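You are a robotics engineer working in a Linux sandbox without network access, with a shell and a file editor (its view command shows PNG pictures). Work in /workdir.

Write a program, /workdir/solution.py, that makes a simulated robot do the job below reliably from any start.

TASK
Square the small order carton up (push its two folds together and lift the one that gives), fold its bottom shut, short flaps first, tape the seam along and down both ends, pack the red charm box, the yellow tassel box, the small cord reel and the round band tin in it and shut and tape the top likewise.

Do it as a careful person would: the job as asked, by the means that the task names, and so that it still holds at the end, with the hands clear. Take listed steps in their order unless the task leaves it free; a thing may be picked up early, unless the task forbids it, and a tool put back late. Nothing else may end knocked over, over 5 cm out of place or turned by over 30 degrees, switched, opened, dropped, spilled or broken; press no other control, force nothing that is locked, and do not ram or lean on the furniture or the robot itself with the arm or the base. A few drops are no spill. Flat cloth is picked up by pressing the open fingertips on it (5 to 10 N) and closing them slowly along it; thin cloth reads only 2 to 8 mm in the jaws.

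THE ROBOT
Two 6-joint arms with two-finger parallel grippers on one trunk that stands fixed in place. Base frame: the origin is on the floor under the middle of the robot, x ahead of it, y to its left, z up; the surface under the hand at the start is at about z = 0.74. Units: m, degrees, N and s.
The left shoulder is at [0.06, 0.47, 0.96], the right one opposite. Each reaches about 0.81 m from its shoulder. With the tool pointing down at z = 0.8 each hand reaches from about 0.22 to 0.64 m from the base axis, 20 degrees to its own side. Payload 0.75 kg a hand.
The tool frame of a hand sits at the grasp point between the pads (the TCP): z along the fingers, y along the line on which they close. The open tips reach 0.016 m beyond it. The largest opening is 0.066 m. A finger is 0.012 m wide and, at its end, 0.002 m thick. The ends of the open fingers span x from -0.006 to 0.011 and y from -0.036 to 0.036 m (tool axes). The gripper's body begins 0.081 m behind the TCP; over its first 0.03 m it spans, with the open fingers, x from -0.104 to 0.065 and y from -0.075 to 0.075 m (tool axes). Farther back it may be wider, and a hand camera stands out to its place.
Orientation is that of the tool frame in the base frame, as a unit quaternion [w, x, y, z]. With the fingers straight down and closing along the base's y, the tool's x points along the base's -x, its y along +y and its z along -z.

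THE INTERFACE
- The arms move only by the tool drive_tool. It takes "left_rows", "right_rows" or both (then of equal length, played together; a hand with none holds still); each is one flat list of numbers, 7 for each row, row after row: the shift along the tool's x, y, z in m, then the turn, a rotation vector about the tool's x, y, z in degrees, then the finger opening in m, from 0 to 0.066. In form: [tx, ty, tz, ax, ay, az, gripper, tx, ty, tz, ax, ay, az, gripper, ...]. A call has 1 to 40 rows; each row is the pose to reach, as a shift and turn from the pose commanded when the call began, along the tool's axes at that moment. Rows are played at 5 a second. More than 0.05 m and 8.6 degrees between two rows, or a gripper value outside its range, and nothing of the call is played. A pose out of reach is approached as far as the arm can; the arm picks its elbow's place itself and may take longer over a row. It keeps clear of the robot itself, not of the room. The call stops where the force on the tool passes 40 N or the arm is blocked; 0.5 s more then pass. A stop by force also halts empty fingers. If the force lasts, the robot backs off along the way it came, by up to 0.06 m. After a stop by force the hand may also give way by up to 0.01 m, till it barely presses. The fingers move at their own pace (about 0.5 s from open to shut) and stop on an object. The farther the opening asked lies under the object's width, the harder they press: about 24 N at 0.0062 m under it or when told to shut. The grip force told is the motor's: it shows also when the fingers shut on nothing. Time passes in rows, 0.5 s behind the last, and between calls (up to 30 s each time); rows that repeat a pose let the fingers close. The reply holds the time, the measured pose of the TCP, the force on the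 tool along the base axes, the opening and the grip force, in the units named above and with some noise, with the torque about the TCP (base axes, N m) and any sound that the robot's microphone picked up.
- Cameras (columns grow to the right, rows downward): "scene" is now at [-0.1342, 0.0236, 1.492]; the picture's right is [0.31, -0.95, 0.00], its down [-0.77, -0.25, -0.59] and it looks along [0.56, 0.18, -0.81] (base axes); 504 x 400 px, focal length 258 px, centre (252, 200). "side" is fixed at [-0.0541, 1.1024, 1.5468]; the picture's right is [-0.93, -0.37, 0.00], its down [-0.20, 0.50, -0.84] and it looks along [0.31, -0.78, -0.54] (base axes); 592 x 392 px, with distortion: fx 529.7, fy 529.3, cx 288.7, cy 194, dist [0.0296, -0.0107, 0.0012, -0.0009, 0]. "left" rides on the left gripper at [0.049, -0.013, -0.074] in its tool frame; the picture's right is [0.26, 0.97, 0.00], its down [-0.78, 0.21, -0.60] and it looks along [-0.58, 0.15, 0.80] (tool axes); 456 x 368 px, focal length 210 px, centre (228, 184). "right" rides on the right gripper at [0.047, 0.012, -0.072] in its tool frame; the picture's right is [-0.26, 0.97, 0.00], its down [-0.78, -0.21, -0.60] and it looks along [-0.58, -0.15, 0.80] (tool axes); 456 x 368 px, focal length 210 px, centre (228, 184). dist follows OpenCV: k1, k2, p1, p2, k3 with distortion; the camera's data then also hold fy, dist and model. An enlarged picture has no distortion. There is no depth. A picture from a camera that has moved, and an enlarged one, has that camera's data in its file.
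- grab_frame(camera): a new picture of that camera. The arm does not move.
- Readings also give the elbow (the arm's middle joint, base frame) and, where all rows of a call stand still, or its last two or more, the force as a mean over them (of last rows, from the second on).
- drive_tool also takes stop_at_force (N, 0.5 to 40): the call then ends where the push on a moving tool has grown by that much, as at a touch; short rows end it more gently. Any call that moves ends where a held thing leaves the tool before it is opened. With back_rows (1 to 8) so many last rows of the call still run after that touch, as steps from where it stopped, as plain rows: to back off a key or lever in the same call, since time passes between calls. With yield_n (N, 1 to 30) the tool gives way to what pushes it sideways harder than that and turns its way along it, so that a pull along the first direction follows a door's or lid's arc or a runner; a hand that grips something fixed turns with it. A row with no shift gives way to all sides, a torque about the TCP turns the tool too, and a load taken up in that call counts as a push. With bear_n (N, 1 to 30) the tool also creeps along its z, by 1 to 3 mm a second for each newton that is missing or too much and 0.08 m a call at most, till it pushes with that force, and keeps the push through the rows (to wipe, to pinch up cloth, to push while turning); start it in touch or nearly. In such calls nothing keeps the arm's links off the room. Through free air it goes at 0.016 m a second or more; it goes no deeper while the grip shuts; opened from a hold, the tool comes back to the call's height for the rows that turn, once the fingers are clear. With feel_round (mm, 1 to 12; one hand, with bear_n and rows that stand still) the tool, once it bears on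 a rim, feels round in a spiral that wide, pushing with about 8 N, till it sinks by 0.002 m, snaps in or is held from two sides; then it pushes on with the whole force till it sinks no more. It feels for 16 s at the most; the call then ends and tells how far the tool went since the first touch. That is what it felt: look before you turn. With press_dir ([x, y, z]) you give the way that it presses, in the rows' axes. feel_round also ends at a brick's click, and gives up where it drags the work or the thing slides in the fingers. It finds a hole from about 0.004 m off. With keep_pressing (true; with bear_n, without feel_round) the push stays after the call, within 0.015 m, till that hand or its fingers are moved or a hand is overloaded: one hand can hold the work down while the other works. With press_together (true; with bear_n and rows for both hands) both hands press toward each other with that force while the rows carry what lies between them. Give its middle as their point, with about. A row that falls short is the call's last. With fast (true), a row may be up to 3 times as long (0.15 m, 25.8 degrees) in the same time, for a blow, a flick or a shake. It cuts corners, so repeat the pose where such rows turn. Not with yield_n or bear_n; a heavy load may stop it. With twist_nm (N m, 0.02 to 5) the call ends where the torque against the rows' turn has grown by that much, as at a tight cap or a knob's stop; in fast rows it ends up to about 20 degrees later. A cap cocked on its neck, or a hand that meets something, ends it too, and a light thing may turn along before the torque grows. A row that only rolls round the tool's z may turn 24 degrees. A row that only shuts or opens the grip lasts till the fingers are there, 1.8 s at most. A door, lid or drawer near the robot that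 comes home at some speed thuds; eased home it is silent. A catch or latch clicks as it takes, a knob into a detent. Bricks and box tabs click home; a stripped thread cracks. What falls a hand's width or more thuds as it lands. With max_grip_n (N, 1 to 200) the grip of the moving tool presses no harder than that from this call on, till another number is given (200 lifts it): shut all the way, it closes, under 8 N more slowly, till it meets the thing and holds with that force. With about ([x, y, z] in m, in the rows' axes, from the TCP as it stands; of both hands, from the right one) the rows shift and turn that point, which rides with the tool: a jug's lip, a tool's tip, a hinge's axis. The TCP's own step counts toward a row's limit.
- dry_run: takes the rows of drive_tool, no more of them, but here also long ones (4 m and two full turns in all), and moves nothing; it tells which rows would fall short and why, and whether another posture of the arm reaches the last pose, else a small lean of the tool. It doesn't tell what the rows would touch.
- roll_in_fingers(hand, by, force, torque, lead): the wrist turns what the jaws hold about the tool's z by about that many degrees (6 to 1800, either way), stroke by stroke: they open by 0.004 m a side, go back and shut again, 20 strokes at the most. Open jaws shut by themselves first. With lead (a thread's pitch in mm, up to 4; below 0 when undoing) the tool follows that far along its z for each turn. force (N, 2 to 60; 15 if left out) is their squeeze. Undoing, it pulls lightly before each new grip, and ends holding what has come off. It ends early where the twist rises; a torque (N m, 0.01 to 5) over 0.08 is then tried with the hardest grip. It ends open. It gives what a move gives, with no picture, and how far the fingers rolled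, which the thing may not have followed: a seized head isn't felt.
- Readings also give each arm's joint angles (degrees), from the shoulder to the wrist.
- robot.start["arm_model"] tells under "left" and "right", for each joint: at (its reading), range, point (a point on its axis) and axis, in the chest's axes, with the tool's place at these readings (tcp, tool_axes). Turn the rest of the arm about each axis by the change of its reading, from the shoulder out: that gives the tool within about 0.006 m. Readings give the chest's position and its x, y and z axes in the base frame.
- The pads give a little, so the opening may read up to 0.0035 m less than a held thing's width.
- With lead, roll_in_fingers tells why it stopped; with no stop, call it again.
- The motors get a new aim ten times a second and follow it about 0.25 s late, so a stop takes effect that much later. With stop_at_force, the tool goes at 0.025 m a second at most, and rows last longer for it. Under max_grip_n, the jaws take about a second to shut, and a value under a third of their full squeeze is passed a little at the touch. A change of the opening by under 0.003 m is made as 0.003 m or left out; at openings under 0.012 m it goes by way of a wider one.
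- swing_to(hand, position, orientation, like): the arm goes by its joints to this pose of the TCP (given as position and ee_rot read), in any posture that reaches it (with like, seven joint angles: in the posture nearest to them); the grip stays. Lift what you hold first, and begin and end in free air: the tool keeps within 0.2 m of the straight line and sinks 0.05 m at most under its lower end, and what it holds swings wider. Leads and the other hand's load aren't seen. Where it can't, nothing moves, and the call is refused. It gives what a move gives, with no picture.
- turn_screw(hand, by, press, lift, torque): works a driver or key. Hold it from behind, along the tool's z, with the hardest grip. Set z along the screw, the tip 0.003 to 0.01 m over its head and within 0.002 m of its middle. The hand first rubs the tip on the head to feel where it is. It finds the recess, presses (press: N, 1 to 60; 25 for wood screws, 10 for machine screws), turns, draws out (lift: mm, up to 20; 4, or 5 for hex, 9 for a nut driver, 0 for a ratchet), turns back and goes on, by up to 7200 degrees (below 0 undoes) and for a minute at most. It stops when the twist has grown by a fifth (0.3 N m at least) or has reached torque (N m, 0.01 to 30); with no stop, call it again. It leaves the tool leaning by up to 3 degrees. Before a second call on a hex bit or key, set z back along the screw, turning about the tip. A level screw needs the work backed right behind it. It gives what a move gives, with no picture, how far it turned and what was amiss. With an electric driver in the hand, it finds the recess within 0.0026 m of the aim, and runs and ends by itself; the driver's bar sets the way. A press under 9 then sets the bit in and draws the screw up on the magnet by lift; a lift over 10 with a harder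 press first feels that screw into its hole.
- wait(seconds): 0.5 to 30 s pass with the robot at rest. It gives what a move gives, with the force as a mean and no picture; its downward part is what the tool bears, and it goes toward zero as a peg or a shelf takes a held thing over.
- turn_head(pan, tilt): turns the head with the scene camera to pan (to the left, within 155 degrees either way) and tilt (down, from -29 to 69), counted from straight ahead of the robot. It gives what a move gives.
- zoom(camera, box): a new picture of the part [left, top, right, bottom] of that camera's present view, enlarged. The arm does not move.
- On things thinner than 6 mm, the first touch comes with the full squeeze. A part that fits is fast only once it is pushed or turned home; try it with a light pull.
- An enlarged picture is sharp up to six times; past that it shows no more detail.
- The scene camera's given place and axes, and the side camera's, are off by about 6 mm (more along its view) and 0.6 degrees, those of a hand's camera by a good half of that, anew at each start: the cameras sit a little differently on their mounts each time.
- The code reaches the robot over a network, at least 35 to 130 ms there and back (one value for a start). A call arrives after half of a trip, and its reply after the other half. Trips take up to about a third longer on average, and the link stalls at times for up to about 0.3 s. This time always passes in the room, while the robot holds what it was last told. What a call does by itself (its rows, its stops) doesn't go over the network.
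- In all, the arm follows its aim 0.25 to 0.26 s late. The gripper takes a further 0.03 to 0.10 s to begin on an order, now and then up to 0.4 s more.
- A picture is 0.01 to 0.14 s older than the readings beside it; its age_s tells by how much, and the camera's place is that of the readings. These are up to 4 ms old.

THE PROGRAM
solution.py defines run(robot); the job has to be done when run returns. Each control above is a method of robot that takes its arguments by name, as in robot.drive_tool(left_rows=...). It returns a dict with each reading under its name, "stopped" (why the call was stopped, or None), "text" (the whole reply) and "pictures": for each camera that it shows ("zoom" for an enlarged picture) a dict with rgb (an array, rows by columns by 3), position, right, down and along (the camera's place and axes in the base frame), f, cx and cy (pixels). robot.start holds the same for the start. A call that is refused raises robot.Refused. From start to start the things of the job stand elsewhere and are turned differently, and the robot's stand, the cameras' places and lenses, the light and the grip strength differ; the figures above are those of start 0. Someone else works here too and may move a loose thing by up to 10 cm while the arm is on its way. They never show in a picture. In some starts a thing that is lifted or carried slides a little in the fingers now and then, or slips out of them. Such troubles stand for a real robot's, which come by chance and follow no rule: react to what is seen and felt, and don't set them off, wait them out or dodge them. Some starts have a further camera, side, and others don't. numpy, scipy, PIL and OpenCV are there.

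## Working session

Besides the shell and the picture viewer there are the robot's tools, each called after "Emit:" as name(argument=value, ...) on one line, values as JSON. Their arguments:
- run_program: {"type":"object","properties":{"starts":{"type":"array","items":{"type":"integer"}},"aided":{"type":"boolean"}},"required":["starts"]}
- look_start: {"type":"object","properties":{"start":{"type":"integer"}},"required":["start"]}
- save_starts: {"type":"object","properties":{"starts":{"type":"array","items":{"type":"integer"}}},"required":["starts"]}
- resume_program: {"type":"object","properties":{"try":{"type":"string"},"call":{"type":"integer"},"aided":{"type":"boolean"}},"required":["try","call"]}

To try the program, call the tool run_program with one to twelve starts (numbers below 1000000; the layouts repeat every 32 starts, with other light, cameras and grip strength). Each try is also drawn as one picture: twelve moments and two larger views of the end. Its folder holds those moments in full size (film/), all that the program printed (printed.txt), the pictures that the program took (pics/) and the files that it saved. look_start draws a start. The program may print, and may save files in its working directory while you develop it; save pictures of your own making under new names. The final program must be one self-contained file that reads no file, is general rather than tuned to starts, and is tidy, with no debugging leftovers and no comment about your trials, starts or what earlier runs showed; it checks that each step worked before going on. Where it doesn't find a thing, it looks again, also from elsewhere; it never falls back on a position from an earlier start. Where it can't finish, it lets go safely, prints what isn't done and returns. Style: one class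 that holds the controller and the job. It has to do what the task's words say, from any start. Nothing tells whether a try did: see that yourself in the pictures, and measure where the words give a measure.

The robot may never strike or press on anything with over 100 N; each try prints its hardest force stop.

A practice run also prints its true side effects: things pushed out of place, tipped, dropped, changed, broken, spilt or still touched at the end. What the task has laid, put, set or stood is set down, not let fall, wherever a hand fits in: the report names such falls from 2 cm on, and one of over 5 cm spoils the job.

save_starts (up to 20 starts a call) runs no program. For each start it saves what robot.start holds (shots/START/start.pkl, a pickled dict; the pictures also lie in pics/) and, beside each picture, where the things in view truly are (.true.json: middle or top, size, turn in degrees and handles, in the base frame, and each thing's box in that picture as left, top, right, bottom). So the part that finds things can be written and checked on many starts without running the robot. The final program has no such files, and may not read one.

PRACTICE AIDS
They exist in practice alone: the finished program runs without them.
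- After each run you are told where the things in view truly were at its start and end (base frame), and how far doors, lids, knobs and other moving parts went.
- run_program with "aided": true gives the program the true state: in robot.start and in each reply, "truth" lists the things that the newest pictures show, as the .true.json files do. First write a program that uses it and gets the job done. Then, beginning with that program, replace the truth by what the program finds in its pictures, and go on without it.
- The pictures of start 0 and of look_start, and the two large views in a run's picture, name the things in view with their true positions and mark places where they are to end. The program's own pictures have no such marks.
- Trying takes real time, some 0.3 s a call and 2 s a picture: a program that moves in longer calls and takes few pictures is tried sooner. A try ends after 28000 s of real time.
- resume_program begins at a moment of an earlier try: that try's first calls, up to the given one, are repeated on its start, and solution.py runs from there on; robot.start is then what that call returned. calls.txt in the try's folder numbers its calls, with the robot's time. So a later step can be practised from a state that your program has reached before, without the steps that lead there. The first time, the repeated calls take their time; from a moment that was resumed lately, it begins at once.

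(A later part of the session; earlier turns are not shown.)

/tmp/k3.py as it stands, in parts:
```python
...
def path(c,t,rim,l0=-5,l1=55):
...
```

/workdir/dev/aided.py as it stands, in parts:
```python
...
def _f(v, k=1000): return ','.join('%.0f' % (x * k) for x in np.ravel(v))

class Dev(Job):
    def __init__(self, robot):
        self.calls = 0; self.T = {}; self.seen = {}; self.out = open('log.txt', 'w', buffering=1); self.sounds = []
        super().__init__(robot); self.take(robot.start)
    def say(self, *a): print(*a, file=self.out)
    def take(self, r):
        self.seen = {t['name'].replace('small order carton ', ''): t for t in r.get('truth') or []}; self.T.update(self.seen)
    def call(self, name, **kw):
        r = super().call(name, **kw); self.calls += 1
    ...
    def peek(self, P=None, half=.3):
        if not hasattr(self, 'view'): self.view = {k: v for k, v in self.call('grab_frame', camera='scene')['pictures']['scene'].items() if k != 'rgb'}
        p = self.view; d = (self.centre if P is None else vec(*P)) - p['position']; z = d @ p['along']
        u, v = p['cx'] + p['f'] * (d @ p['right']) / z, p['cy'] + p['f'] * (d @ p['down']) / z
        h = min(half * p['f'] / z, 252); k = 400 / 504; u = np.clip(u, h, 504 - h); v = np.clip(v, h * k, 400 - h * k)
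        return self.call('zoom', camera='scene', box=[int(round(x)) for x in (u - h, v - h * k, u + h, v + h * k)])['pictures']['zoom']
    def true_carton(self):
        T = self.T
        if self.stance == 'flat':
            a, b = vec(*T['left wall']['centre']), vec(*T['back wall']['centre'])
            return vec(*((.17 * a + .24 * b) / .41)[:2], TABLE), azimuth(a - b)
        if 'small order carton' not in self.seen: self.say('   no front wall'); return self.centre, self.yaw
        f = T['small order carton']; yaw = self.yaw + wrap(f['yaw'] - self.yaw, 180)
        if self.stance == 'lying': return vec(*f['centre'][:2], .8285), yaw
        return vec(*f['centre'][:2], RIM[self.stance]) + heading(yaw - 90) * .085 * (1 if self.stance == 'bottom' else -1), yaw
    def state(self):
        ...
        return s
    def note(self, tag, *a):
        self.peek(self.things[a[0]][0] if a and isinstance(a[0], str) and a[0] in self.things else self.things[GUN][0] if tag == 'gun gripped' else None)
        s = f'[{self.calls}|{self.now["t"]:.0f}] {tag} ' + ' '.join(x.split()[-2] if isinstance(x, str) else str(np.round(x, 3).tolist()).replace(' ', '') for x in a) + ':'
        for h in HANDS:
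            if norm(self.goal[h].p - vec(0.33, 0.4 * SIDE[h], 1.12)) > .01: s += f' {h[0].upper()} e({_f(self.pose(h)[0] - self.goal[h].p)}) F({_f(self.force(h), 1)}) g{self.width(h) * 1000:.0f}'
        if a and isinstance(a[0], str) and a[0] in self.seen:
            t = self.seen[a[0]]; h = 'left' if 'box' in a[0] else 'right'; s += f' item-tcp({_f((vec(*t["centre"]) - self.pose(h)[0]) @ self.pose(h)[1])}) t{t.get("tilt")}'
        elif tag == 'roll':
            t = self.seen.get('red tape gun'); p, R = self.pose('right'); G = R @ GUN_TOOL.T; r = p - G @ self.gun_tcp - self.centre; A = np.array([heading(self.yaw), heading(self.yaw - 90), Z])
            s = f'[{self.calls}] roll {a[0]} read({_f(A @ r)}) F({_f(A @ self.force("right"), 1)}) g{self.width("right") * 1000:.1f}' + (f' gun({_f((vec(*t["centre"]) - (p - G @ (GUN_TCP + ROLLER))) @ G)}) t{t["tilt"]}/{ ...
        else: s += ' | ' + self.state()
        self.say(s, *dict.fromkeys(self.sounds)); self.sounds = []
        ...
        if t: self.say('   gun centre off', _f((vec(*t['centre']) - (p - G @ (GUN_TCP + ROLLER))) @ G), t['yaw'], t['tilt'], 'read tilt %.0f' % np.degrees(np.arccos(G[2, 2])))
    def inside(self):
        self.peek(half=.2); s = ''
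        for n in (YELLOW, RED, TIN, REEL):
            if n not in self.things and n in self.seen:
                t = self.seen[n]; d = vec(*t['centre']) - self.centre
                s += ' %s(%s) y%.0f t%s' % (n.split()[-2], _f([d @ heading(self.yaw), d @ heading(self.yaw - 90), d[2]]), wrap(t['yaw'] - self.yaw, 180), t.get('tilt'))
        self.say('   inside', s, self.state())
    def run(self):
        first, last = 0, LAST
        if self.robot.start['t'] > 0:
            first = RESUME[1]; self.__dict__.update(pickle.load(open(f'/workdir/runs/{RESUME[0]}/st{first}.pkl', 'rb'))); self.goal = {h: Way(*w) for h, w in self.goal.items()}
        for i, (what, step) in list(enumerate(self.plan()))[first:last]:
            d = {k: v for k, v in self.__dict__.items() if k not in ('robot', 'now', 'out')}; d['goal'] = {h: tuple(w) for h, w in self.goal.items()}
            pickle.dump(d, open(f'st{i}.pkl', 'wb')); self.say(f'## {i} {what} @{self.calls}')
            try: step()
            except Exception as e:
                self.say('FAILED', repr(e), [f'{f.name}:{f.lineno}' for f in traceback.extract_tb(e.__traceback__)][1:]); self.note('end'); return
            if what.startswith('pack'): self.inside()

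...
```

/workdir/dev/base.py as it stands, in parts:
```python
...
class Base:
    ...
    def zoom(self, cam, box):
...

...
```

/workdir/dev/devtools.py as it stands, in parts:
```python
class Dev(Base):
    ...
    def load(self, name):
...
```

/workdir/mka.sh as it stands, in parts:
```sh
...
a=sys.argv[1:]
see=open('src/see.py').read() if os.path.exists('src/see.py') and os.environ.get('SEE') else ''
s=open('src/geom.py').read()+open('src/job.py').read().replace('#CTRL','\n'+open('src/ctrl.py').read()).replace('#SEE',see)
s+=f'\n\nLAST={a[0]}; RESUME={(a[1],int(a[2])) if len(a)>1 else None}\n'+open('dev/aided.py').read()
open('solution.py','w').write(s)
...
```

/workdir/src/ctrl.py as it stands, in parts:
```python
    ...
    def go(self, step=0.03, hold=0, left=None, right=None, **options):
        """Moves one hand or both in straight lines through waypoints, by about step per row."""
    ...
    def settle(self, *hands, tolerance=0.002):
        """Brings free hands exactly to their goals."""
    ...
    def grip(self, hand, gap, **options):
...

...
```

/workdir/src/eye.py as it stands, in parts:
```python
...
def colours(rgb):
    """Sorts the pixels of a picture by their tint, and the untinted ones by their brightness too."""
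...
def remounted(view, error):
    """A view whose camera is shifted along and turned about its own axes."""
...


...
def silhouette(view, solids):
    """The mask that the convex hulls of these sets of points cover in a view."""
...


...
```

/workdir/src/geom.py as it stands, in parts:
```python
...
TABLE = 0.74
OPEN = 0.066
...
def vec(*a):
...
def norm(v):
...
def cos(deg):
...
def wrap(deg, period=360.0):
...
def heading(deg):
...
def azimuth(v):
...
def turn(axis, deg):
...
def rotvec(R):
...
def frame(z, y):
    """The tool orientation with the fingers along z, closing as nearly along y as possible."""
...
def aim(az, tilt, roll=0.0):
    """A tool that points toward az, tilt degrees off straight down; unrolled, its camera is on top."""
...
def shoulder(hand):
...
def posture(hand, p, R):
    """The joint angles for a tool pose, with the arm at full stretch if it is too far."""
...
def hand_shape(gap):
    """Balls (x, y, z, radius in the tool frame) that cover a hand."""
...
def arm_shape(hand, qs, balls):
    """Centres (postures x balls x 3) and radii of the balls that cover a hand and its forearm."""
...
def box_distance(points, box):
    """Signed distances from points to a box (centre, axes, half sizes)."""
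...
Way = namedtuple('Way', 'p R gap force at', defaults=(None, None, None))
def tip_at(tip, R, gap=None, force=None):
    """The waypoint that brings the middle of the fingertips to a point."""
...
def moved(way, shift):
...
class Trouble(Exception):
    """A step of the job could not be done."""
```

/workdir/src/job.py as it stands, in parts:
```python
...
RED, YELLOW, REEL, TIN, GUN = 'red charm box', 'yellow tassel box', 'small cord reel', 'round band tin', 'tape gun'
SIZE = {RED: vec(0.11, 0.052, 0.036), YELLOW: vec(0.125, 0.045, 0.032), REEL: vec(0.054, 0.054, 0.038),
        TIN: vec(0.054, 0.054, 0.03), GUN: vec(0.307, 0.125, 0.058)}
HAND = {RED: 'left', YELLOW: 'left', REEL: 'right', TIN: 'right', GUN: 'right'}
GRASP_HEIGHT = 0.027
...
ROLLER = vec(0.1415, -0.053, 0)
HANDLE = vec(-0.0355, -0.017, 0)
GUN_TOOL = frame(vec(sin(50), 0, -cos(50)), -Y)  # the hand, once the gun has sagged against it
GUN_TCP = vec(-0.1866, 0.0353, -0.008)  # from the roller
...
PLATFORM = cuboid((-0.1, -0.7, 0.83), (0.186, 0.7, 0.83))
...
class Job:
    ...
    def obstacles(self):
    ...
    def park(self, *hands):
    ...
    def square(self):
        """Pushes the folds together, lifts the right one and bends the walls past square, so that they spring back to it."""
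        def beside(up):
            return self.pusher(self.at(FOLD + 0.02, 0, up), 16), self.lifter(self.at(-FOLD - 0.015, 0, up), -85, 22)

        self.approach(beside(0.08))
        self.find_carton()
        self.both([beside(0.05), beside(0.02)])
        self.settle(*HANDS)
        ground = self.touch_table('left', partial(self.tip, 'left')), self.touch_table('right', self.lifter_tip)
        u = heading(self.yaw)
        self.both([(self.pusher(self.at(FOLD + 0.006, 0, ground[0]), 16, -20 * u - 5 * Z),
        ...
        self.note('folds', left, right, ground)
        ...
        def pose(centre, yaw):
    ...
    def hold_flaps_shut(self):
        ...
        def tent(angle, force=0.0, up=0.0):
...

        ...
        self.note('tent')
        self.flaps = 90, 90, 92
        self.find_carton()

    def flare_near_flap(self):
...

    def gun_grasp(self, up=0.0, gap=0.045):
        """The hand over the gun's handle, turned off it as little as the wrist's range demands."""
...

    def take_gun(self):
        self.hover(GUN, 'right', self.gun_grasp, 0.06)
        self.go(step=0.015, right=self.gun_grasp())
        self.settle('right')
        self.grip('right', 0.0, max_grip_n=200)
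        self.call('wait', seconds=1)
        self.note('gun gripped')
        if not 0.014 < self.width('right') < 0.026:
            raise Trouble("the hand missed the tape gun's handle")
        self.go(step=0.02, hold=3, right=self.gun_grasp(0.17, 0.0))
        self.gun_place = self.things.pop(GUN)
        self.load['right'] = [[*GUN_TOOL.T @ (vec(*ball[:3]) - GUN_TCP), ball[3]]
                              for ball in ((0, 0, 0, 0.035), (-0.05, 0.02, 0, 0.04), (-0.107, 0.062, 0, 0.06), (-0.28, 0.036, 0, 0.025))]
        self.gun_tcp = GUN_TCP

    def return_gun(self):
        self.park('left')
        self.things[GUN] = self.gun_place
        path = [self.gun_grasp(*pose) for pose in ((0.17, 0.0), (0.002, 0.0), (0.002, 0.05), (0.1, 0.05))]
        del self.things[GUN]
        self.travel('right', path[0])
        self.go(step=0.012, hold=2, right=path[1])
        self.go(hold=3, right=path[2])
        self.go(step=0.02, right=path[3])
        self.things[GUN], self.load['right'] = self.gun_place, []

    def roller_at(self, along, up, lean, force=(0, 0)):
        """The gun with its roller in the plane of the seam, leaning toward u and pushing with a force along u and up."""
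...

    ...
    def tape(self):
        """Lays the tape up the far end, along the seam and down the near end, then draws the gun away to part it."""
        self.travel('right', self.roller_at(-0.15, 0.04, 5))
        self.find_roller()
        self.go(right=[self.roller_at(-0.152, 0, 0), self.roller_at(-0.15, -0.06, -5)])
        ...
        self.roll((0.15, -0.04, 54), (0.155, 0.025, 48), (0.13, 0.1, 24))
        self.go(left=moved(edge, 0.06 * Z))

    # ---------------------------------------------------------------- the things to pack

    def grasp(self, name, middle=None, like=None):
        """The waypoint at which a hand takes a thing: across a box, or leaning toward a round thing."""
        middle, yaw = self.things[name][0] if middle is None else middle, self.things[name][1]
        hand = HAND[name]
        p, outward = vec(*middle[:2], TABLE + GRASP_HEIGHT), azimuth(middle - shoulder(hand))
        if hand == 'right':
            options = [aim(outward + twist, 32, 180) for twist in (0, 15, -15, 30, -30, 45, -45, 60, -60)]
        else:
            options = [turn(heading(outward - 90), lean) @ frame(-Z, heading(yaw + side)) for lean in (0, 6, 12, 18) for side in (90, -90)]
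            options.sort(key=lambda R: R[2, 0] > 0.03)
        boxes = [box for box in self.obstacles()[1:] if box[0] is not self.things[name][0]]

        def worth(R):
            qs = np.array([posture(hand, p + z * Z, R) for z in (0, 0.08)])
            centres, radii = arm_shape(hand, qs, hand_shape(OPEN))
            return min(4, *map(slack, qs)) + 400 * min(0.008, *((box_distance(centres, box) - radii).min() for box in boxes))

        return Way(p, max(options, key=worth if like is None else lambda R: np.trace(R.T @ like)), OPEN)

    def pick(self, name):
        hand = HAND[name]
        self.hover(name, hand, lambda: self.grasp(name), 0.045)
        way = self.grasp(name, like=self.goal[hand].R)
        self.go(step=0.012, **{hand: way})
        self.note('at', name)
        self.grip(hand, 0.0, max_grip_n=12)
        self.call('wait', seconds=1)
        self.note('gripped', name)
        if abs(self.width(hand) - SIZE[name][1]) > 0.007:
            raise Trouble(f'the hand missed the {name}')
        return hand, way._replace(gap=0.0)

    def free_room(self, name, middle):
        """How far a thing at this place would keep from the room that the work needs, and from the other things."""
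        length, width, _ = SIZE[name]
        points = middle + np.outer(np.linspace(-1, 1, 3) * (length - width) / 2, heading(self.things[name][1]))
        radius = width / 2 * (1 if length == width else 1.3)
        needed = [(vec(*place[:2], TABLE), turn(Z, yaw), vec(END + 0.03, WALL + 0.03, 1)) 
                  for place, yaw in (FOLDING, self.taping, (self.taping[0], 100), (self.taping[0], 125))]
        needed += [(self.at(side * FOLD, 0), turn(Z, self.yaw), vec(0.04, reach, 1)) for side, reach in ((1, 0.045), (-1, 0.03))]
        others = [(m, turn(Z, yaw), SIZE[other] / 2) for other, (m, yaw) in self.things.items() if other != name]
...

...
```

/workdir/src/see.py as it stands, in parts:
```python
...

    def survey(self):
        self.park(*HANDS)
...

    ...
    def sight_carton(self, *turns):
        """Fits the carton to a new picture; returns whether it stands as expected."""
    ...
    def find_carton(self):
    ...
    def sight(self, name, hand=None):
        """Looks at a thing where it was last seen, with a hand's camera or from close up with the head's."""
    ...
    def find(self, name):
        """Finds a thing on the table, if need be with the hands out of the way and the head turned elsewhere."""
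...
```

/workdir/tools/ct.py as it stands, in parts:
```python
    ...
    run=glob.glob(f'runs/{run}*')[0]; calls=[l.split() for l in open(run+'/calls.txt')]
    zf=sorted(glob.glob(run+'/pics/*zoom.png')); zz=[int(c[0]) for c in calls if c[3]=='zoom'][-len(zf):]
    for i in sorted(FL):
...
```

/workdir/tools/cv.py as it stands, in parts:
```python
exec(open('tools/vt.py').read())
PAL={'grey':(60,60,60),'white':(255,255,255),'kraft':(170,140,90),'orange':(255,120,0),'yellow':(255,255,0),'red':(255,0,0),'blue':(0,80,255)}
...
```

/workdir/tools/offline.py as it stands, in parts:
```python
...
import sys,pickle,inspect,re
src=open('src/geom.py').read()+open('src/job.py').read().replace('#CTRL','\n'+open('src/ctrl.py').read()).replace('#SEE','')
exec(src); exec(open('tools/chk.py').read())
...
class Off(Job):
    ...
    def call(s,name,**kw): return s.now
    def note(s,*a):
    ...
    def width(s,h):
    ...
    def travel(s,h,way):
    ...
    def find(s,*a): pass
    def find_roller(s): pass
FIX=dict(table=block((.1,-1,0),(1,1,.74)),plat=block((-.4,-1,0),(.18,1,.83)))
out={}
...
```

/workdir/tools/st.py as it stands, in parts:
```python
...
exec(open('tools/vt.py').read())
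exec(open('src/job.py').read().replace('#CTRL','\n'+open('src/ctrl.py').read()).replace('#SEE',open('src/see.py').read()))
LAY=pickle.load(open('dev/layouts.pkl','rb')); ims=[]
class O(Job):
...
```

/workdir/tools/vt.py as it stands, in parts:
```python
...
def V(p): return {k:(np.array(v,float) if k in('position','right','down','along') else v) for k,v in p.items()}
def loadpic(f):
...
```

```bash
cd /workdir && python3 - <<'P'
s=open('src/job.py').read()
a=s.index("    def gun_grasp(self"); b=s.index("    def roller_at(")
s=s[:a]+'''    def take_gun(self):
        way = self.hover(GUN, 0.06)
        self.go(step=0.015, right=way)
        self.settle('right')
        self.grip('right', 0.0, max_grip_n=200)
        self.call('wait', seconds=1)
        self.note('gun gripped')
        if not 0.014 < self.width('right') < 0.026:
            raise Trouble("the hand missed the tape gun's handle")
        self.go(step=0.02, hold=3, right=Way(way.p + 0.17 * Z, way.R))
        self.gun_place, self.gun_tcp = (way, self.things.pop(GUN)), GUN_TCP
        self.load['right'] = [[*GUN_TOOL.T @ (vec(*ball[:3]) - GUN_TCP), ball[3]]
                              for ball in ((0, 0, 0, 0.035), (-0.05, 0.02, 0, 0.04), (-0.107, 0.062, 0, 0.06), (-0.28, 0.036, 0, 0.025))]

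    def return_gun(self):
        self.park('left')
        way, place = self.gun_place
        self.travel('right', Way(way.p + 0.17 * Z, way.R))
        self.go(step=0.012, hold=2, right=Way(way.p + 0.002 * Z, way.R))
        self.grip('right', 0.05)
        self.go(step=0.02, right=Way(way.p + 0.1 * Z, way.R))
        self.things[GUN], self.load['right'] = place, []

'''+s[b:]
a=s.index("    def grasp(self"); b=s.index("    def free_room(")
s=s[:a]+'''    def grasp(self, name, middle=None, like=None):
        """The waypoint at which a thing is taken: across a box or the gun's handle, or leaning toward a round thing."""
        middle, yaw = self.things[name][0] if middle is None else middle, self.things[name][1]
        hand, p, outward = HAND[name], vec(*middle[:2], TABLE + GRASP_HEIGHT), azimuth(middle - shoulder(HAND[name]))
        if name == GUN:
            tip = vec(*middle[:2], TABLE + 0.01) + turn(Z, yaw) @ HANDLE
            options = [tip_at(tip, turn(Z, yaw + twist) @ turn(X, 0.6 * twist) @ aim(0, pitch), 0.05)
                       for twist in (0, 3, -3, 6, -6, 9, -9) for pitch in (22, 14)]
        elif hand == 'right':
            options = [Way(p, aim(outward + twist, tilt, 180), OPEN) for tilt in (32, 20) for twist in (0, 15, -15, 30, -30, 45, -45, 60, -60)]
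        else:
            options = [Way(p, turn(heading(outward - 90), lean) @ frame(-Z, heading(yaw + side)), OPEN) for lean in (0, 6, 12, 18) for side in (90, -90)]
            options.sort(key=lambda way: way.R[2, 0] > 0.03)
        boxes = [box for box in self.obstacles()[1:] if box[0] is not self.things[name][0]]

        def worth(way):
            qs = np.array([posture(hand, way.p + z * Z, way.R) for z in (0, 0.17 if name == GUN else 0.08)])
            centres, radii = arm_shape(hand, qs, hand_shape(way.gap))
            return min(4, *map(slack, qs)) + 400 * min(0.008, *((box_distance(centres, box) - radii).min() for box in boxes))

        return max(options, key=worth if like is None else lambda way: np.trace(way.R.T @ like.R))

    def hover(self, name, height):
        """Brings a hand to just above a thing, led by its own camera; returns the waypoint for taking it."""
        hand, seen = HAND[name], False
        for _ in range(5):
            if not seen:
                self.find(name)
            way = self.grasp(name)
            self.travel(hand, moved(way, (height + 0.04) * Z))
            for _ in range(2):
                seen, before, way = self.sight(name, hand), way, self.grasp(name, like=way)
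                if not seen or norm(way.p - before.p) > 0.025 or norm(rotvec(way.R.T @ before.R)) > 15:
                    break
                self.go(**{hand: moved(way, height * Z)})
                self.settle(hand, tolerance=0.0015)
            else:
                return way
        raise Trouble(f'the {name} is not where it was seen')

    def pick(self, name):
        hand, way = HAND[name], self.hover(name, 0.045)
        self.go(step=0.012, **{hand: way})
        self.note('at', name)
        self.grip(hand, 0.0, max_grip_n=12)
        self.call('wait', seconds=1)
        self.note('gripped', name)
        if abs(self.width(hand) - SIZE[name][1]) > 0.007:
            raise Trouble(f'the hand missed the {name}')
        return hand, way._replace(gap=0.0)

'''+s[b:]
s=s.replace("""        self.travel('right', self.roller_at(-0.15, 0.04, 5))
""","""        self.find_carton()
        self.travel('right', self.roller_at(-0.15, 0.04, 5))
""")
s=s.replace("""        self.flaps = 90, 90, 92
        self.find_carton()
""","""        self.flaps = 90, 90, 92
        self.busy['left'] = True
""")
s=s.replace("""        self.go(left=moved(edge, 0.06 * Z))
""","""        self.go(left=moved(edge, 0.06 * Z))
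        self.busy['left'] = False
""")
open('src/job.py','w').write(s)

s=open('dev/aided.py').read()
a=s.index("    def survey(self):"); b=s.index("    def inside(self):")
s=s[:a]+'''    def sight_carton(self, *a):
        old = self.centre, self.yaw; ok = super().sight_carton(*a); new = self.centre, self.yaw
        s = ''
        if self.seen:
            try:
                c, yaw = self.true_carton(); d = new[0] - c
                if self.stance == 'lying': d -= heading(yaw) * -.0865 * cos(self.seen['left wall']['now'])
                s = 'E(%s,%.0f)' % (_f([d @ heading(yaw), d @ heading(yaw - 90)]), wrap(new[1] - yaw))
                self.centre, self.yaw = old; s += ' ' + self.state(); self.centre, self.yaw = new
            except KeyError: pass
        self.say(f'[{self.calls}]   carton', ('' if ok else 'BAD') + '%.0f%%' % (100 * self.last[0]), s, '|', np.round(self.last[1]).astype(int).tolist()); return ok
    def fit_thing(self, name, view, guesses):
        ok = super().fit_thing(name, view, guesses); t = self.seen.get('red ' + name if name == GUN else name)
        self.say(f'[{self.calls}]   thing', name.split()[-2][:3], ('' if ok else 'BAD') + '%.0f%%' % (100 * self.last[1]), 'E(%s,%.0f)' % (_f((self.things[name][0] - t['centre'])[:2]), wrap(self.things[name][1] - t['yaw'], 180) * (SIZE[name][0] > .06)) if t and ok else ''); return ok
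    def calibrate_head(self):
        super().calibrate_head()
        try: c, yaw = self.true_carton(); self.say('   head', _f(self.centre - c), '%.1f' % wrap(self.yaw - yaw))
        except KeyError: pass
    def find_roller(self):
        super().find_roller(); t = self.seen.get('red tape gun'); p, R = self.pose('right'); G = R @ GUN_TOOL.T
        if t: self.say('   gun centre off', _f((vec(*t['centre']) - (p - G @ (GUN_TCP + ROLLER))) @ G))
'''+s[b:]
s=s.replace("    def note(self, tag, *a):\n","""    def note(self, tag, *a):
        if tag == 'fit': self.last = a; return
        if tag in ('tips', 'roller'): return self.say('  ', tag, *[str(np.round(x, 2 if np.ndim(x) == 0 else 0).tolist()).replace(' ', '').replace('.0,', ',').replace('.0]', ']') for x in a])
""")
s=s.replace("""        if not hasattr(self, 'view'): self.view = {k: v for k, v in self.call('grab_frame', camera='scene')['pictures']['scene'].items() if k != 'rgb'}
        p = self.view;""","        p = self.scene;")
s=s.replace("        if self.stance == 'flat':\n            a, b","        if self.stance == 'flat':\n            a, b")
s=s.replace("pickle.dump(d, open(f'st{i}.pkl', 'wb'))","d.update({k: small(d[k]) for k in ('scene', 'backdrop') if k in d}); pickle.dump(d, open(f'st{i}.pkl', 'wb'))")
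s=s.replace("class Dev(Job):","""def small(v):
    if isinstance(v, tuple): return small(v[0]), v[1]
    return {k: x for k, x in v.items() if k in ('position', 'right', 'down', 'along', 'f', 'cx', 'cy', 'clear')}

class Dev(Job):""")
open('dev/aided.py','w').write(s)
s=open('mka.sh').read()
s=s.replace("see=open('src/see.py').read() if os.path.exists('src/see.py') and os.environ.get('SEE') else ''","see=open('src/see.py').read()").replace("open('src/geom.py').read()+","open('src/geom.py').read()+open('src/eye.py').read()+")
open('mka.sh','w').write(s)
s=open('tools/offline.py').read()
s=s.replace("open('src/geom.py').read()+","open('src/geom.py').read()+open('src/eye.py').read()+").replace("    def find_roller(s): pass","    def find_roller(s): pass\n    def sight(s,*a): return True")
open('tools/offline.py','w').write(s)
P
python3 tools/offline.py 0 3 | cut -c1-200; ./mka.sh 99
```

```text
0:c24 0:b5 3:b12!14,26
f:make_room r plat=9(0)
b:turn_over l char=-5(3)
b:turn_over r tape=8(0)
t:pick r plat=9(0)
```

Emit:
run_program(starts=[3], aided=true)

```text
start 3: the program crashed; ended at 275 s after 153 calls; force stops 1, the hardest at 48 N; side effects: order carton left bottom is still touched; picture: runs/067_start3/film.png
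truly, at the start (base frame, m): small order carton middle [0.482, 0.085, 0.742], turned -90.0 degrees; red charm box middle [0.385, 0.302, 0.758], turned 31.0 degrees; small order carton inside top [0.437, 0.085, 0.828], turned -90.0 degrees; yellow tassel box middle [0.58, 0.335, 0.756], turned -119.0 degrees; small cord reel middle [0.578, -0.247, 0.759], turned -15.0 degrees; round band tin middle [0.444, -0.256, 0.755], turned 23.0 degrees; small order carton back bottom flap middle [0.388, -0.085, 0.752], turned to 0.0 degrees (shut 90.0, open 0.0); small order carton back wall middle [0.482, -0.085, 0.752], turned to 178.0 degrees (shut 90.0, open 0.0); small order carton left bottom flap middle [0.392, 0.12, 0.749], turned to 0.0 degrees (shut 90.0, open 0.0); small order carton left wall middle [0.482, 0.12, 0.749], turned to 2.0 degrees (shut 90.0, open 0.0); small order carton front bottom flap middle [0.388, 0.085, 0.742], turned to 0.0 degrees (shut 90.0, open 0.0); small order carton left top flap middle [0.572, 0.12, 0.749], turned to 0.0 degrees (shut 90.0, open 0.0); small order carton back top flap middle [0.576, -0.085, 0.752], turned to 0.0 degrees (shut 90.0, open 0.0); small order carton front top flap middle [0.576, 0.085, 0.742], turned to 0.0 degrees (shut 90.0, open 0.0); red tape gun middle [0.511, -0.388, 0.769], turned 5.0 degrees; white yarn cone middle [0.757, 0.5, 0.807], turned 90.0 degrees
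truly, at the end (base frame, m): small order carton middle [0.349, -0.152, 0.877], turned -30.0 degrees; red charm box middle [0.385, 0.302, 0.758], turned 31.0 degrees; small order carton inside top [0.391, -0.077, 0.922], turned -30.0 degrees; yellow tassel box middle [0.58, 0.335, 0.756], turned -119.0 degrees; small cord reel middle [0.578, -0.247, 0.759], turned -15.0 degrees; round band tin middle [0.323, -0.288, 0.755], turned 28.0 degrees; small order carton left bottom flap middle [0.323, -0.038, 0.913], turned to 103.3 degrees (shut 90.0, open 0.0); small order carton left wall middle [0.287, -0.017, 0.876], turned to 89.0 degrees (shut 90.0, open 0.0); red tape gun middle [0.504, -0.389, 0.769], turned -2.0 degrees; small order carton front bottom flap middle [0.348, -0.151, 0.971], turned to 1.4 degrees (shut 90.0, open 0.0); small order carton back bottom flap middle [0.435, -0.003, 0.972], turned to 1.3 degrees (shut 90.0, open 0.0); small order carton back wall middle [0.437, -0.003, 0.878], turned to 91.0 degrees (shut 90.0, open 0.0); small order carton left top flap middle [0.289, -0.017, 0.786], turned to -0.0 degrees (shut 90.0, open 0.0); small order carton right bottom flap middle [0.472, -0.122, 0.957], turned to 44.0 degrees (shut 90.0, open 0.0); small order carton front top flap middle [0.351, -0.152, 0.784], turned to 0.8 degrees (shut 90.0, open 0.0); small order carton back top flap middle [0.438, -0.004, 0.784], turned to 1.0 degrees (shut 90.0, open 0.0)
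truly, parts that move: small order carton back bottom flap turns from 90 (shut) to 0 (open) degrees: 0 at the start, -13.7 to 2.1 on the way, 1.3 at the end; small order carton back wall turns from 90 (shut) to 0 (open) degrees: 178 at the start, 45 to 178 on the way, 91 at the end; small order carton left bottom flap turns from 90 (shut) to 0 (open) degrees: 0 at the start, 0 to 104 on the way, 103.3 at the end; small order carton left wall turns from 90 (shut) to 0 (open) degrees: 2 at the start, 2 to 135 on the way, 89 at the end; small order carton front bottom flap turns from 90 (shut) to 0 (open) degrees: 0 at the start, -11.3 to 1.6 on the way, 1.4 at the end; small order carton left top flap turns from 90 (shut) to 0 (open) degrees: 0 at the start, 0 to 0 on the way, -0 at the end; small order carton back top flap turns from 90 (shut) to 0 (open) degrees: 0 at the start, -1 to 5.9 on the way, 1 at the end; small order carton front top flap turns from 90 (shut) to 0 (open) degrees: 0 at the start, -4 to 3.6 on the way, 0.8 at the end
Traceback (most recent call last):
  File "solution.py", line 1273, in run
    Dev(robot).run()
    ~~~~~~~~~~~~~~^^
  File "solution.py", line 1266, in run
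    d.update({k: small(d[k]) for k in ('scene', 'backdrop') if k in d}); pickle.dump(d, open(f'st{i}.pkl', 'wb')); self.say(f'## {i} {what} @{self.calls}')
                                                                         ~~~~~~~~~~~^^^^^^^^^^^^^^^^^^^^^^^^^^^^^
_pickle.PicklingError: Can't pickle <class '<run_path>.Way'>: import of module '<run_path>' failed
```

```bash
cd /workdir && grep -v -E '\] (touch|folds|opened|leaning|carried|shorts|held)' runs/067_start3/log.txt | cut -c1-170 | head -130
```

```text
## 0 find the things @0
   head -5,-2,0 -0.5
[22]   thing cha 2% E(-5,-2,-1)
[23]   thing cha 1% E(-4,-3,-0)
[24]   thing tas 8% E(-6,0,-2)
[25]   thing tas 2% E(-5,-3,-0)
[26]   thing cor 9% E(-4,0,0)
[27]   thing cor 5% E(-4,-1,0)
[28]   thing ban 15% E(-3,-2,0)
[29]   thing ban 9% E(-4,-1,0)
[30]   thing tap 4% E(-0,-1,-0)
[31]   thing tap 6% E(-5,2,-0)
   tips [[0,4],[-5,2]]
   tips [[4,4],[-4,6]]
## 1 make room @37
[38]   thing ban 9% E(-3,-1,0)
[40]   thing ban 1% E(0,-5,0)
[43]   thing ban 1% E(1,-4,0)
[46|42] at band: R e(3,1,2) F(-2,-1,2) g66 item-tcp(11,3,10) t0
[49|46] gripped band: R e(5,2,3) F(-1,-2,4) g53 item-tcp(13,4,10) t0
[50|46] aside band [0.44,-0.257,0.755] [0.327,-0.29,0.755]: R e(5,2,3) F(-1,-2,4) g53 item-tcp(13,4,10) t0
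## 2 square the carton @55
[58]   carton 1% E(-1,-4,-0) wall2 | [4, 0, 0]
   STOP 64 stopped in row 5 (left hand): the arm was blocked (hand on something outside); the commanded pose is
[78]   carton 1% E(-3,-5,0) wall80 d(2,5) yaw87 z742 t0 | [81, 0, 0]
## 3 stand the carton up @78
[83|118] clamped : L e(-1,-1,-3) F(-3,11,2) g60 R e(-1,4,3) F(-3,-9,3) g0 | wall90 d(2,12) yaw87 z742 t0
[92]   carton 2% E(9,-6,2) wall99 L-0 R-0 F0 N0 d(-11,-2) yaw94 z876 t90 | [84, 1, 1]
## 4 fold the short bottom flaps @92
[102]   carton 1% E(1,-3,-0) wall93 R44 L44 N-1 F-1 d(-9,2) yaw92 z876 t90 | [87, 0, 1]
## 5 fold the near bottom flap @102
[108|180] near down : L e(19,14,6) F(9,-0,-0) g52 R e(-47,20,-3) F(-10,-8,8) g0 | wall88 L94 N1 F-1 R44 d(21,30) yaw98 z879 t90
[112]   carton 2% E(-3,-9,-0) wall88 N1 L57 F1 R44 d(22,17) yaw95 z876 t90 | [92, 52, -1]
## 6 turn the carton for taping the bottom @112
[119|211] clamped : L e(4,8,1) F(-6,24,5) g60 R e(12,-7,6) F(-2,-21,2) g0 | wall92 R44 L57 N1 F1 d(-2,16) yaw97 z876 t90
[126]   carton 6% E(1,-3,-1) wall88 R44 L57 N1 F-0 d(-1,6) yaw152 z876 t90 | [90, 54, -1]
## 7 fold the far bottom flap @126
   STOP 129 stopped in row 17 (left hand): the arm was blocked; the commanded pose is now the measured one
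[130|234] far down : L e(0,0,0) F(3,-2,-0) g0 R e(0,0,0) F(-0,-0,-0) g0 | wall90 F2 N2 L57 R44 d(-8,1) yaw148 z876 t87
[133]   carton 9% E(2,-1,-0) wall90 F1 N1 L57 R44 d(-5,4) yaw150 z876 t90 | [90, 54, 53]
## 8 hold the bottom shut @133
[138|260] tent : L e(-5,4,-14) F(0,-1,2) g46 R e(-2,-1,-1) F(0,2,-1) g0 | wall89 L102 N1 F1 R44 d(1,2) yaw150 z878 t90
## 9 take the tape gun @138
[139]   thing tap 3% 
[141]   thing tap 10% E(2,-2,1)
[145]   thing tap 10% E(3,-1,2)
   STOP 149 stopped in row 4 (right hand): the force on the tool passed its limit at 48 N (the readings are from
[152|274] gun gripped : L e(-4,4,-16) F(1,-1,2) g46 R e(-2,3,1) F(0,0,-0) g22 | wall89 L104 N1 F1 R44 d(0,2) yaw150 z877 t90
   STOP 153 stopped in row 3 (right hand): the held thing left the tool; the commanded pose is now the measured 
```

```bash
cd /workdir && grep -E 'shorts|folds|opened|touch|leaning|carried' runs/067_start3/log.txt | cut -c1-170; sed -n '146,153p' runs/067_start3/calls.txt | tr '\n' ';'; python3 tools/pics.py 067 0.9 3 92 97 100 102 152 130
```

```text
[61|70] touch 0.742: L e(0,0,0) F(-3,2,8) g40 R e(1,1,-1) F(-0,1,1) g66 | wall2
[63|73] touch 0.741: L e(0,-0,-0) F(-2,2,8) g40 R e(0,0,0) F(-1,-0,7) g66 | wall2
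[65|75] folds 0.215 -0.206 [0.002,0.001]: L e(0,0,0) F(-2,1,3) g39 R e(0,0,0) F(-4,-2,7) g66 | wall2
[67|78] opened 22: L e(0,-1,-2) F(2,13,-3) g40 R e(-1,-1,-3) F(1,-13,2) g66 | wall24
[69|80] opened 50: L e(-2,3,-2) F(-4,8,1) g40 R e(-6,8,-2) F(-0,-4,0) g66 | wall52
[71|83] opened 85: L e(1,-1,-0) F(2,3,2) g40 R e(-2,4,-1) F(-3,-3,1) g66 | wall85
[75|92] leaning : L e(-2,2,2) F(2,-0,-1) g40 R e(6,-7,0) F(-7,-11,16) g66 | wall135
[85|122] carried : L e(-4,-2,-5) F(0,9,-2) g60 R e(-3,3,-6) F(-1,-10,-3) g0 | wall92 d(1,10) yaw87 z867 t2
[87|126] carried : L e(-1,0,-2) F(2,7,-1) g60 R e(-4,4,-3) F(-2,-8,0) g0 | wall97 d(-7,-182) yaw95 z945 t90
[89|128] carried : L e(4,3,6) F(-4,12,6) g60 R e(-1,5,8) F(0,-10,6) g0 | wall99 d(-10,-177) yaw94 z876 t90
[96|141] shorts in : L e(18,9,17) F(-5,12,16) g66 R e(22,-10,22) F(0,-9,16) g66 | wall99 L63 R59 F-14 N-11 d(-11,14) yaw93 z876 t90
[99|145] shorts bent : L e(13,-11,37) F(-3,3,30) g43 R e(15,9,42) F(7,6,24) g50 | wall95 L73 R72 F-10 N-10 d(-11,6) yaw93 z876 t90
[121|213] carried : L e(8,7,0) F(-6,22,0) g60 R e(11,-8,5) F(6,-13,2) g0 | wall93 R44 L57 N0 F-0 d(-123,8) yaw96 z877 t90
[123|216] carried : L e(-3,-4,-1) F(-11,10,0) g60 R e(9,-6,7) F(7,-8,-2) g0 | wall90 R44 L57 N1 F-0 d(-117,-3) yaw151 z877 t90
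146 267.6 s drive_tool;147 268.4 s drive_tool;148 269.1 s drive_tool;149 270.5 s drive_tool;150 272.1 s drive_tool;151 273.7 s wait;152 273.8 s zoom;153 275.0 s drive_tool;ok
```

View /workdir/view/a.png

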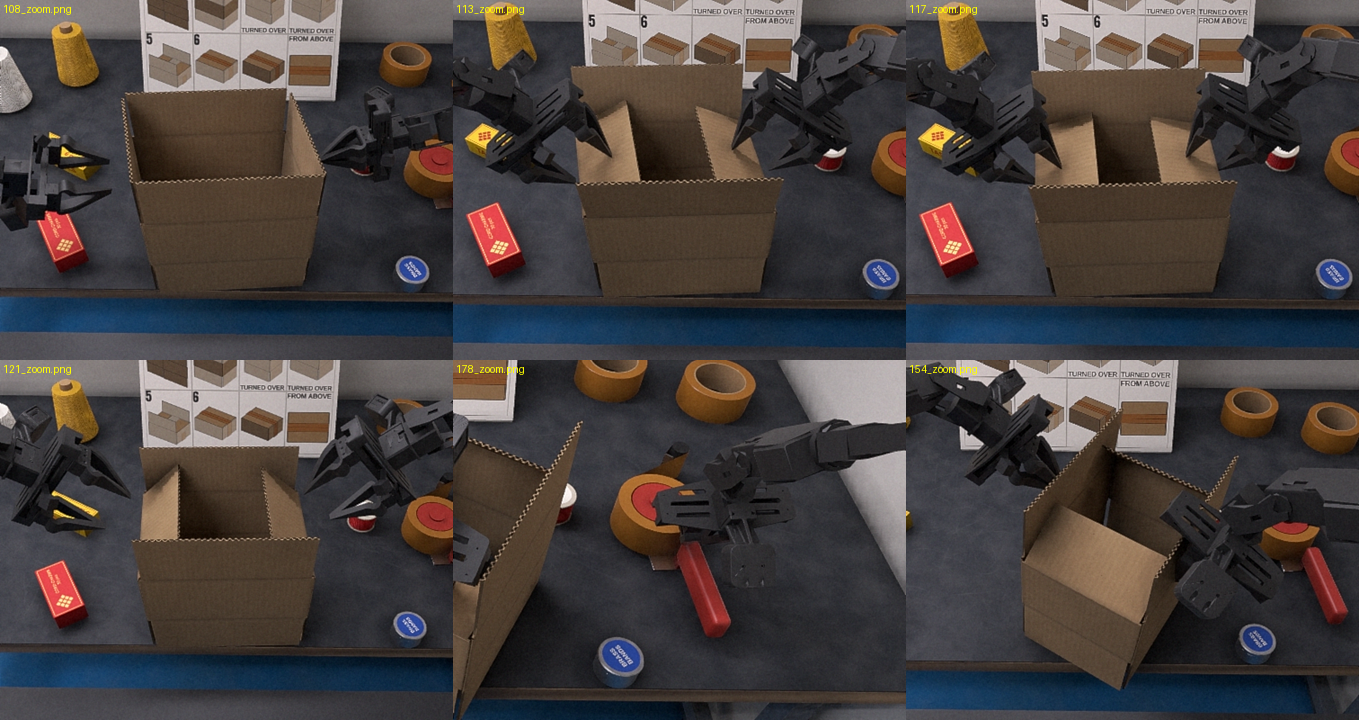

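```bash
cd /workdir && ls runs/067_start3/pics | grep -E '^1[67].*png' | tr '\n' ' '; grep -E 'STOP (149|153|64|129)' runs/067_start3/log.txt | cut -c1-20; grep -h -o '"position.*' runs/067_start3/pics/17*_right.json | cut -c1-200; python3 tools/mont.py view/a.png 3 1 runs/067_start3/pics/1[67]*_right.png runs/067_start3/film/*11*.png 2>&1 | tail -1; ls runs/067_start3/film | tr '\n' ' '
```

```text
164_zoom.png 165_zoom.png 167_right.png 171_right.png 178_zoom.png    STOP 64 stopped i
   STOP 129 stopped 
   STOP 149 stopped 
   STOP 153 stopped 
"position": [0.5056, -0.4178, 0.9092], "right": [-0.2396, -0.9709, -0.0024], "down": [-0.8994, 0.221, 0.3772], "along": [-0.3657, 0.0925, -0.9261], "f": 209.6, "cx": 228.0, "cy": 184.0, "age_s": 0.098
00_0s.png 01_8s.png 02_15s.png 03_31s.png 04_51s.png 05_73s.png 06_103s.png 07_126s.png 08_157s.png 09_207s.png 10_246s.png 11_275s.png 
```

View /workdir/view/a.png

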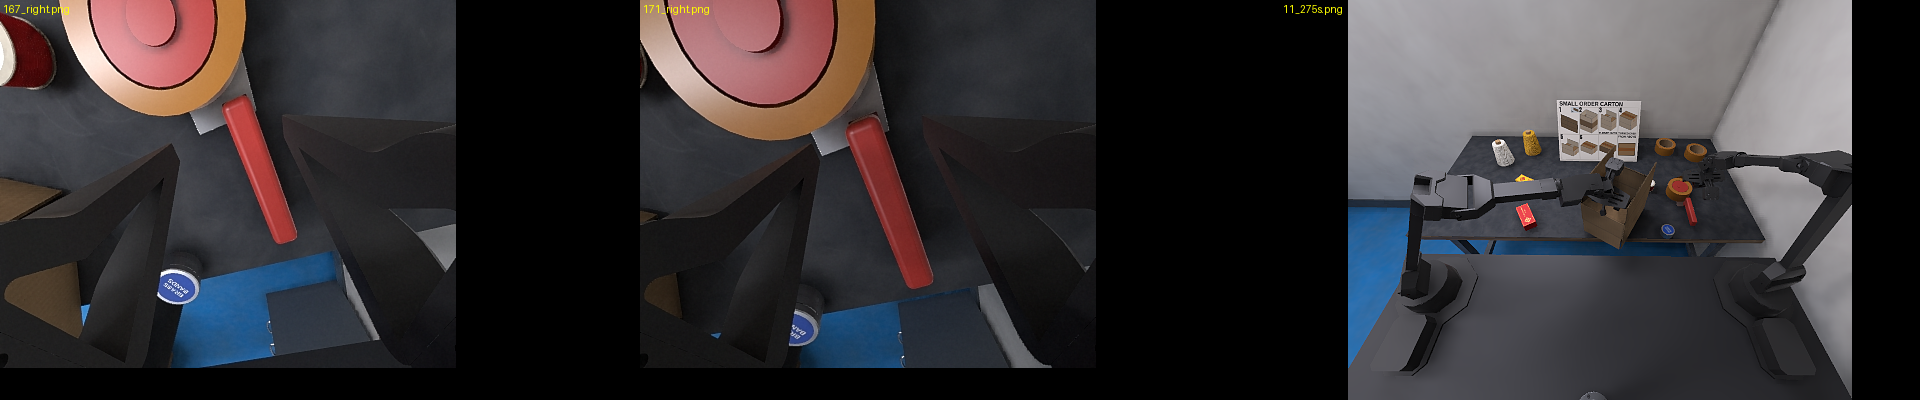

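```bash
cd /workdir && cat > tools/cal.py <<'P'
exec(open('tools/vt.py').read())
src=open('src/job.py').read().replace('#CTRL','\n'+open('src/ctrl.py').read()).replace('#SEE',open('src/see.py').read()); exec(src)
LAY=pickle.load(open('dev/layouts.pkl','rb'))
class O(Job):
    def __init__(s,views): s.views=iter(views); s.mount={'scene':np.zeros(6)}
    def face(s,*a): pass
    def look(s,*a):
        v=next(s.views); return {**v,**colours(v['rgb']),'clear':silhouette(v,[PLATFORM])==0}
D=[]
for s in (33,34,35,36):
    out=pickle.load(open(f'runs/066_start{s}/cal.pkl','rb'))[0]; D.append((s,[V(o[3]) for o in out[1:]]))
for run in sorted(glob.glob('runs/*')):
    if int(run[5:8])>=67 and glob.glob(run+'/st0.pkl'): D.append((int(run.split('start')[1]),[loadpic(f) for f in sorted(glob.glob(run+'/pics/*zoom.png'))[1:6]]))
for FLAT in map(float,sys.argv[1:]):
    E=[]
    for s,views in D:
        T=LAY[s%32][0]; a,b=vec(*T['left wall']['centre']),vec(*T['back wall']['centre']); c=vec(*((.17*a+.24*b)/.41)[:2],TABLE); j=O(views); j.centre,j.yaw=c+.01*X,azimuth(a-b)+180; j.calibrate_head()
        v=remounted(views[-1],j.mount['scene']); E.append([*(j.centre-c)[:2]*1000,wrap(j.yaw-azimuth(a-b)),j.mount['scene'][2]*1000])
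    E=np.array(E); print(FLAT,'mean',E.mean(0).round(1),'sd',E.std(0).round(1),E[:,:2].round().astype(int).tolist())
P
python3 tools/cal.py 3 3.5 4
```

```text
3.0 mean [-1.2  0.1 -0.1  2.3] sd [3.  0.3 0.1 3.4] [[-2, 0], [-2, 0], [-2, 0], [5, 0], [-4, 0]]
3.5 mean [-1.3  0.2 -0.2  1.7] sd [2.5 0.2 0.1 3.5] [[-2, 0], [-2, 0], [-1, 0], [3, 1], [-4, 0]]
4.0 mean [-0.9  0.1 -0.3  1.1] sd [2.3 0.6 0.1 3.5] [[-2, 0], [0, 0], [-1, 0], [3, 1], [-4, -1]]
```

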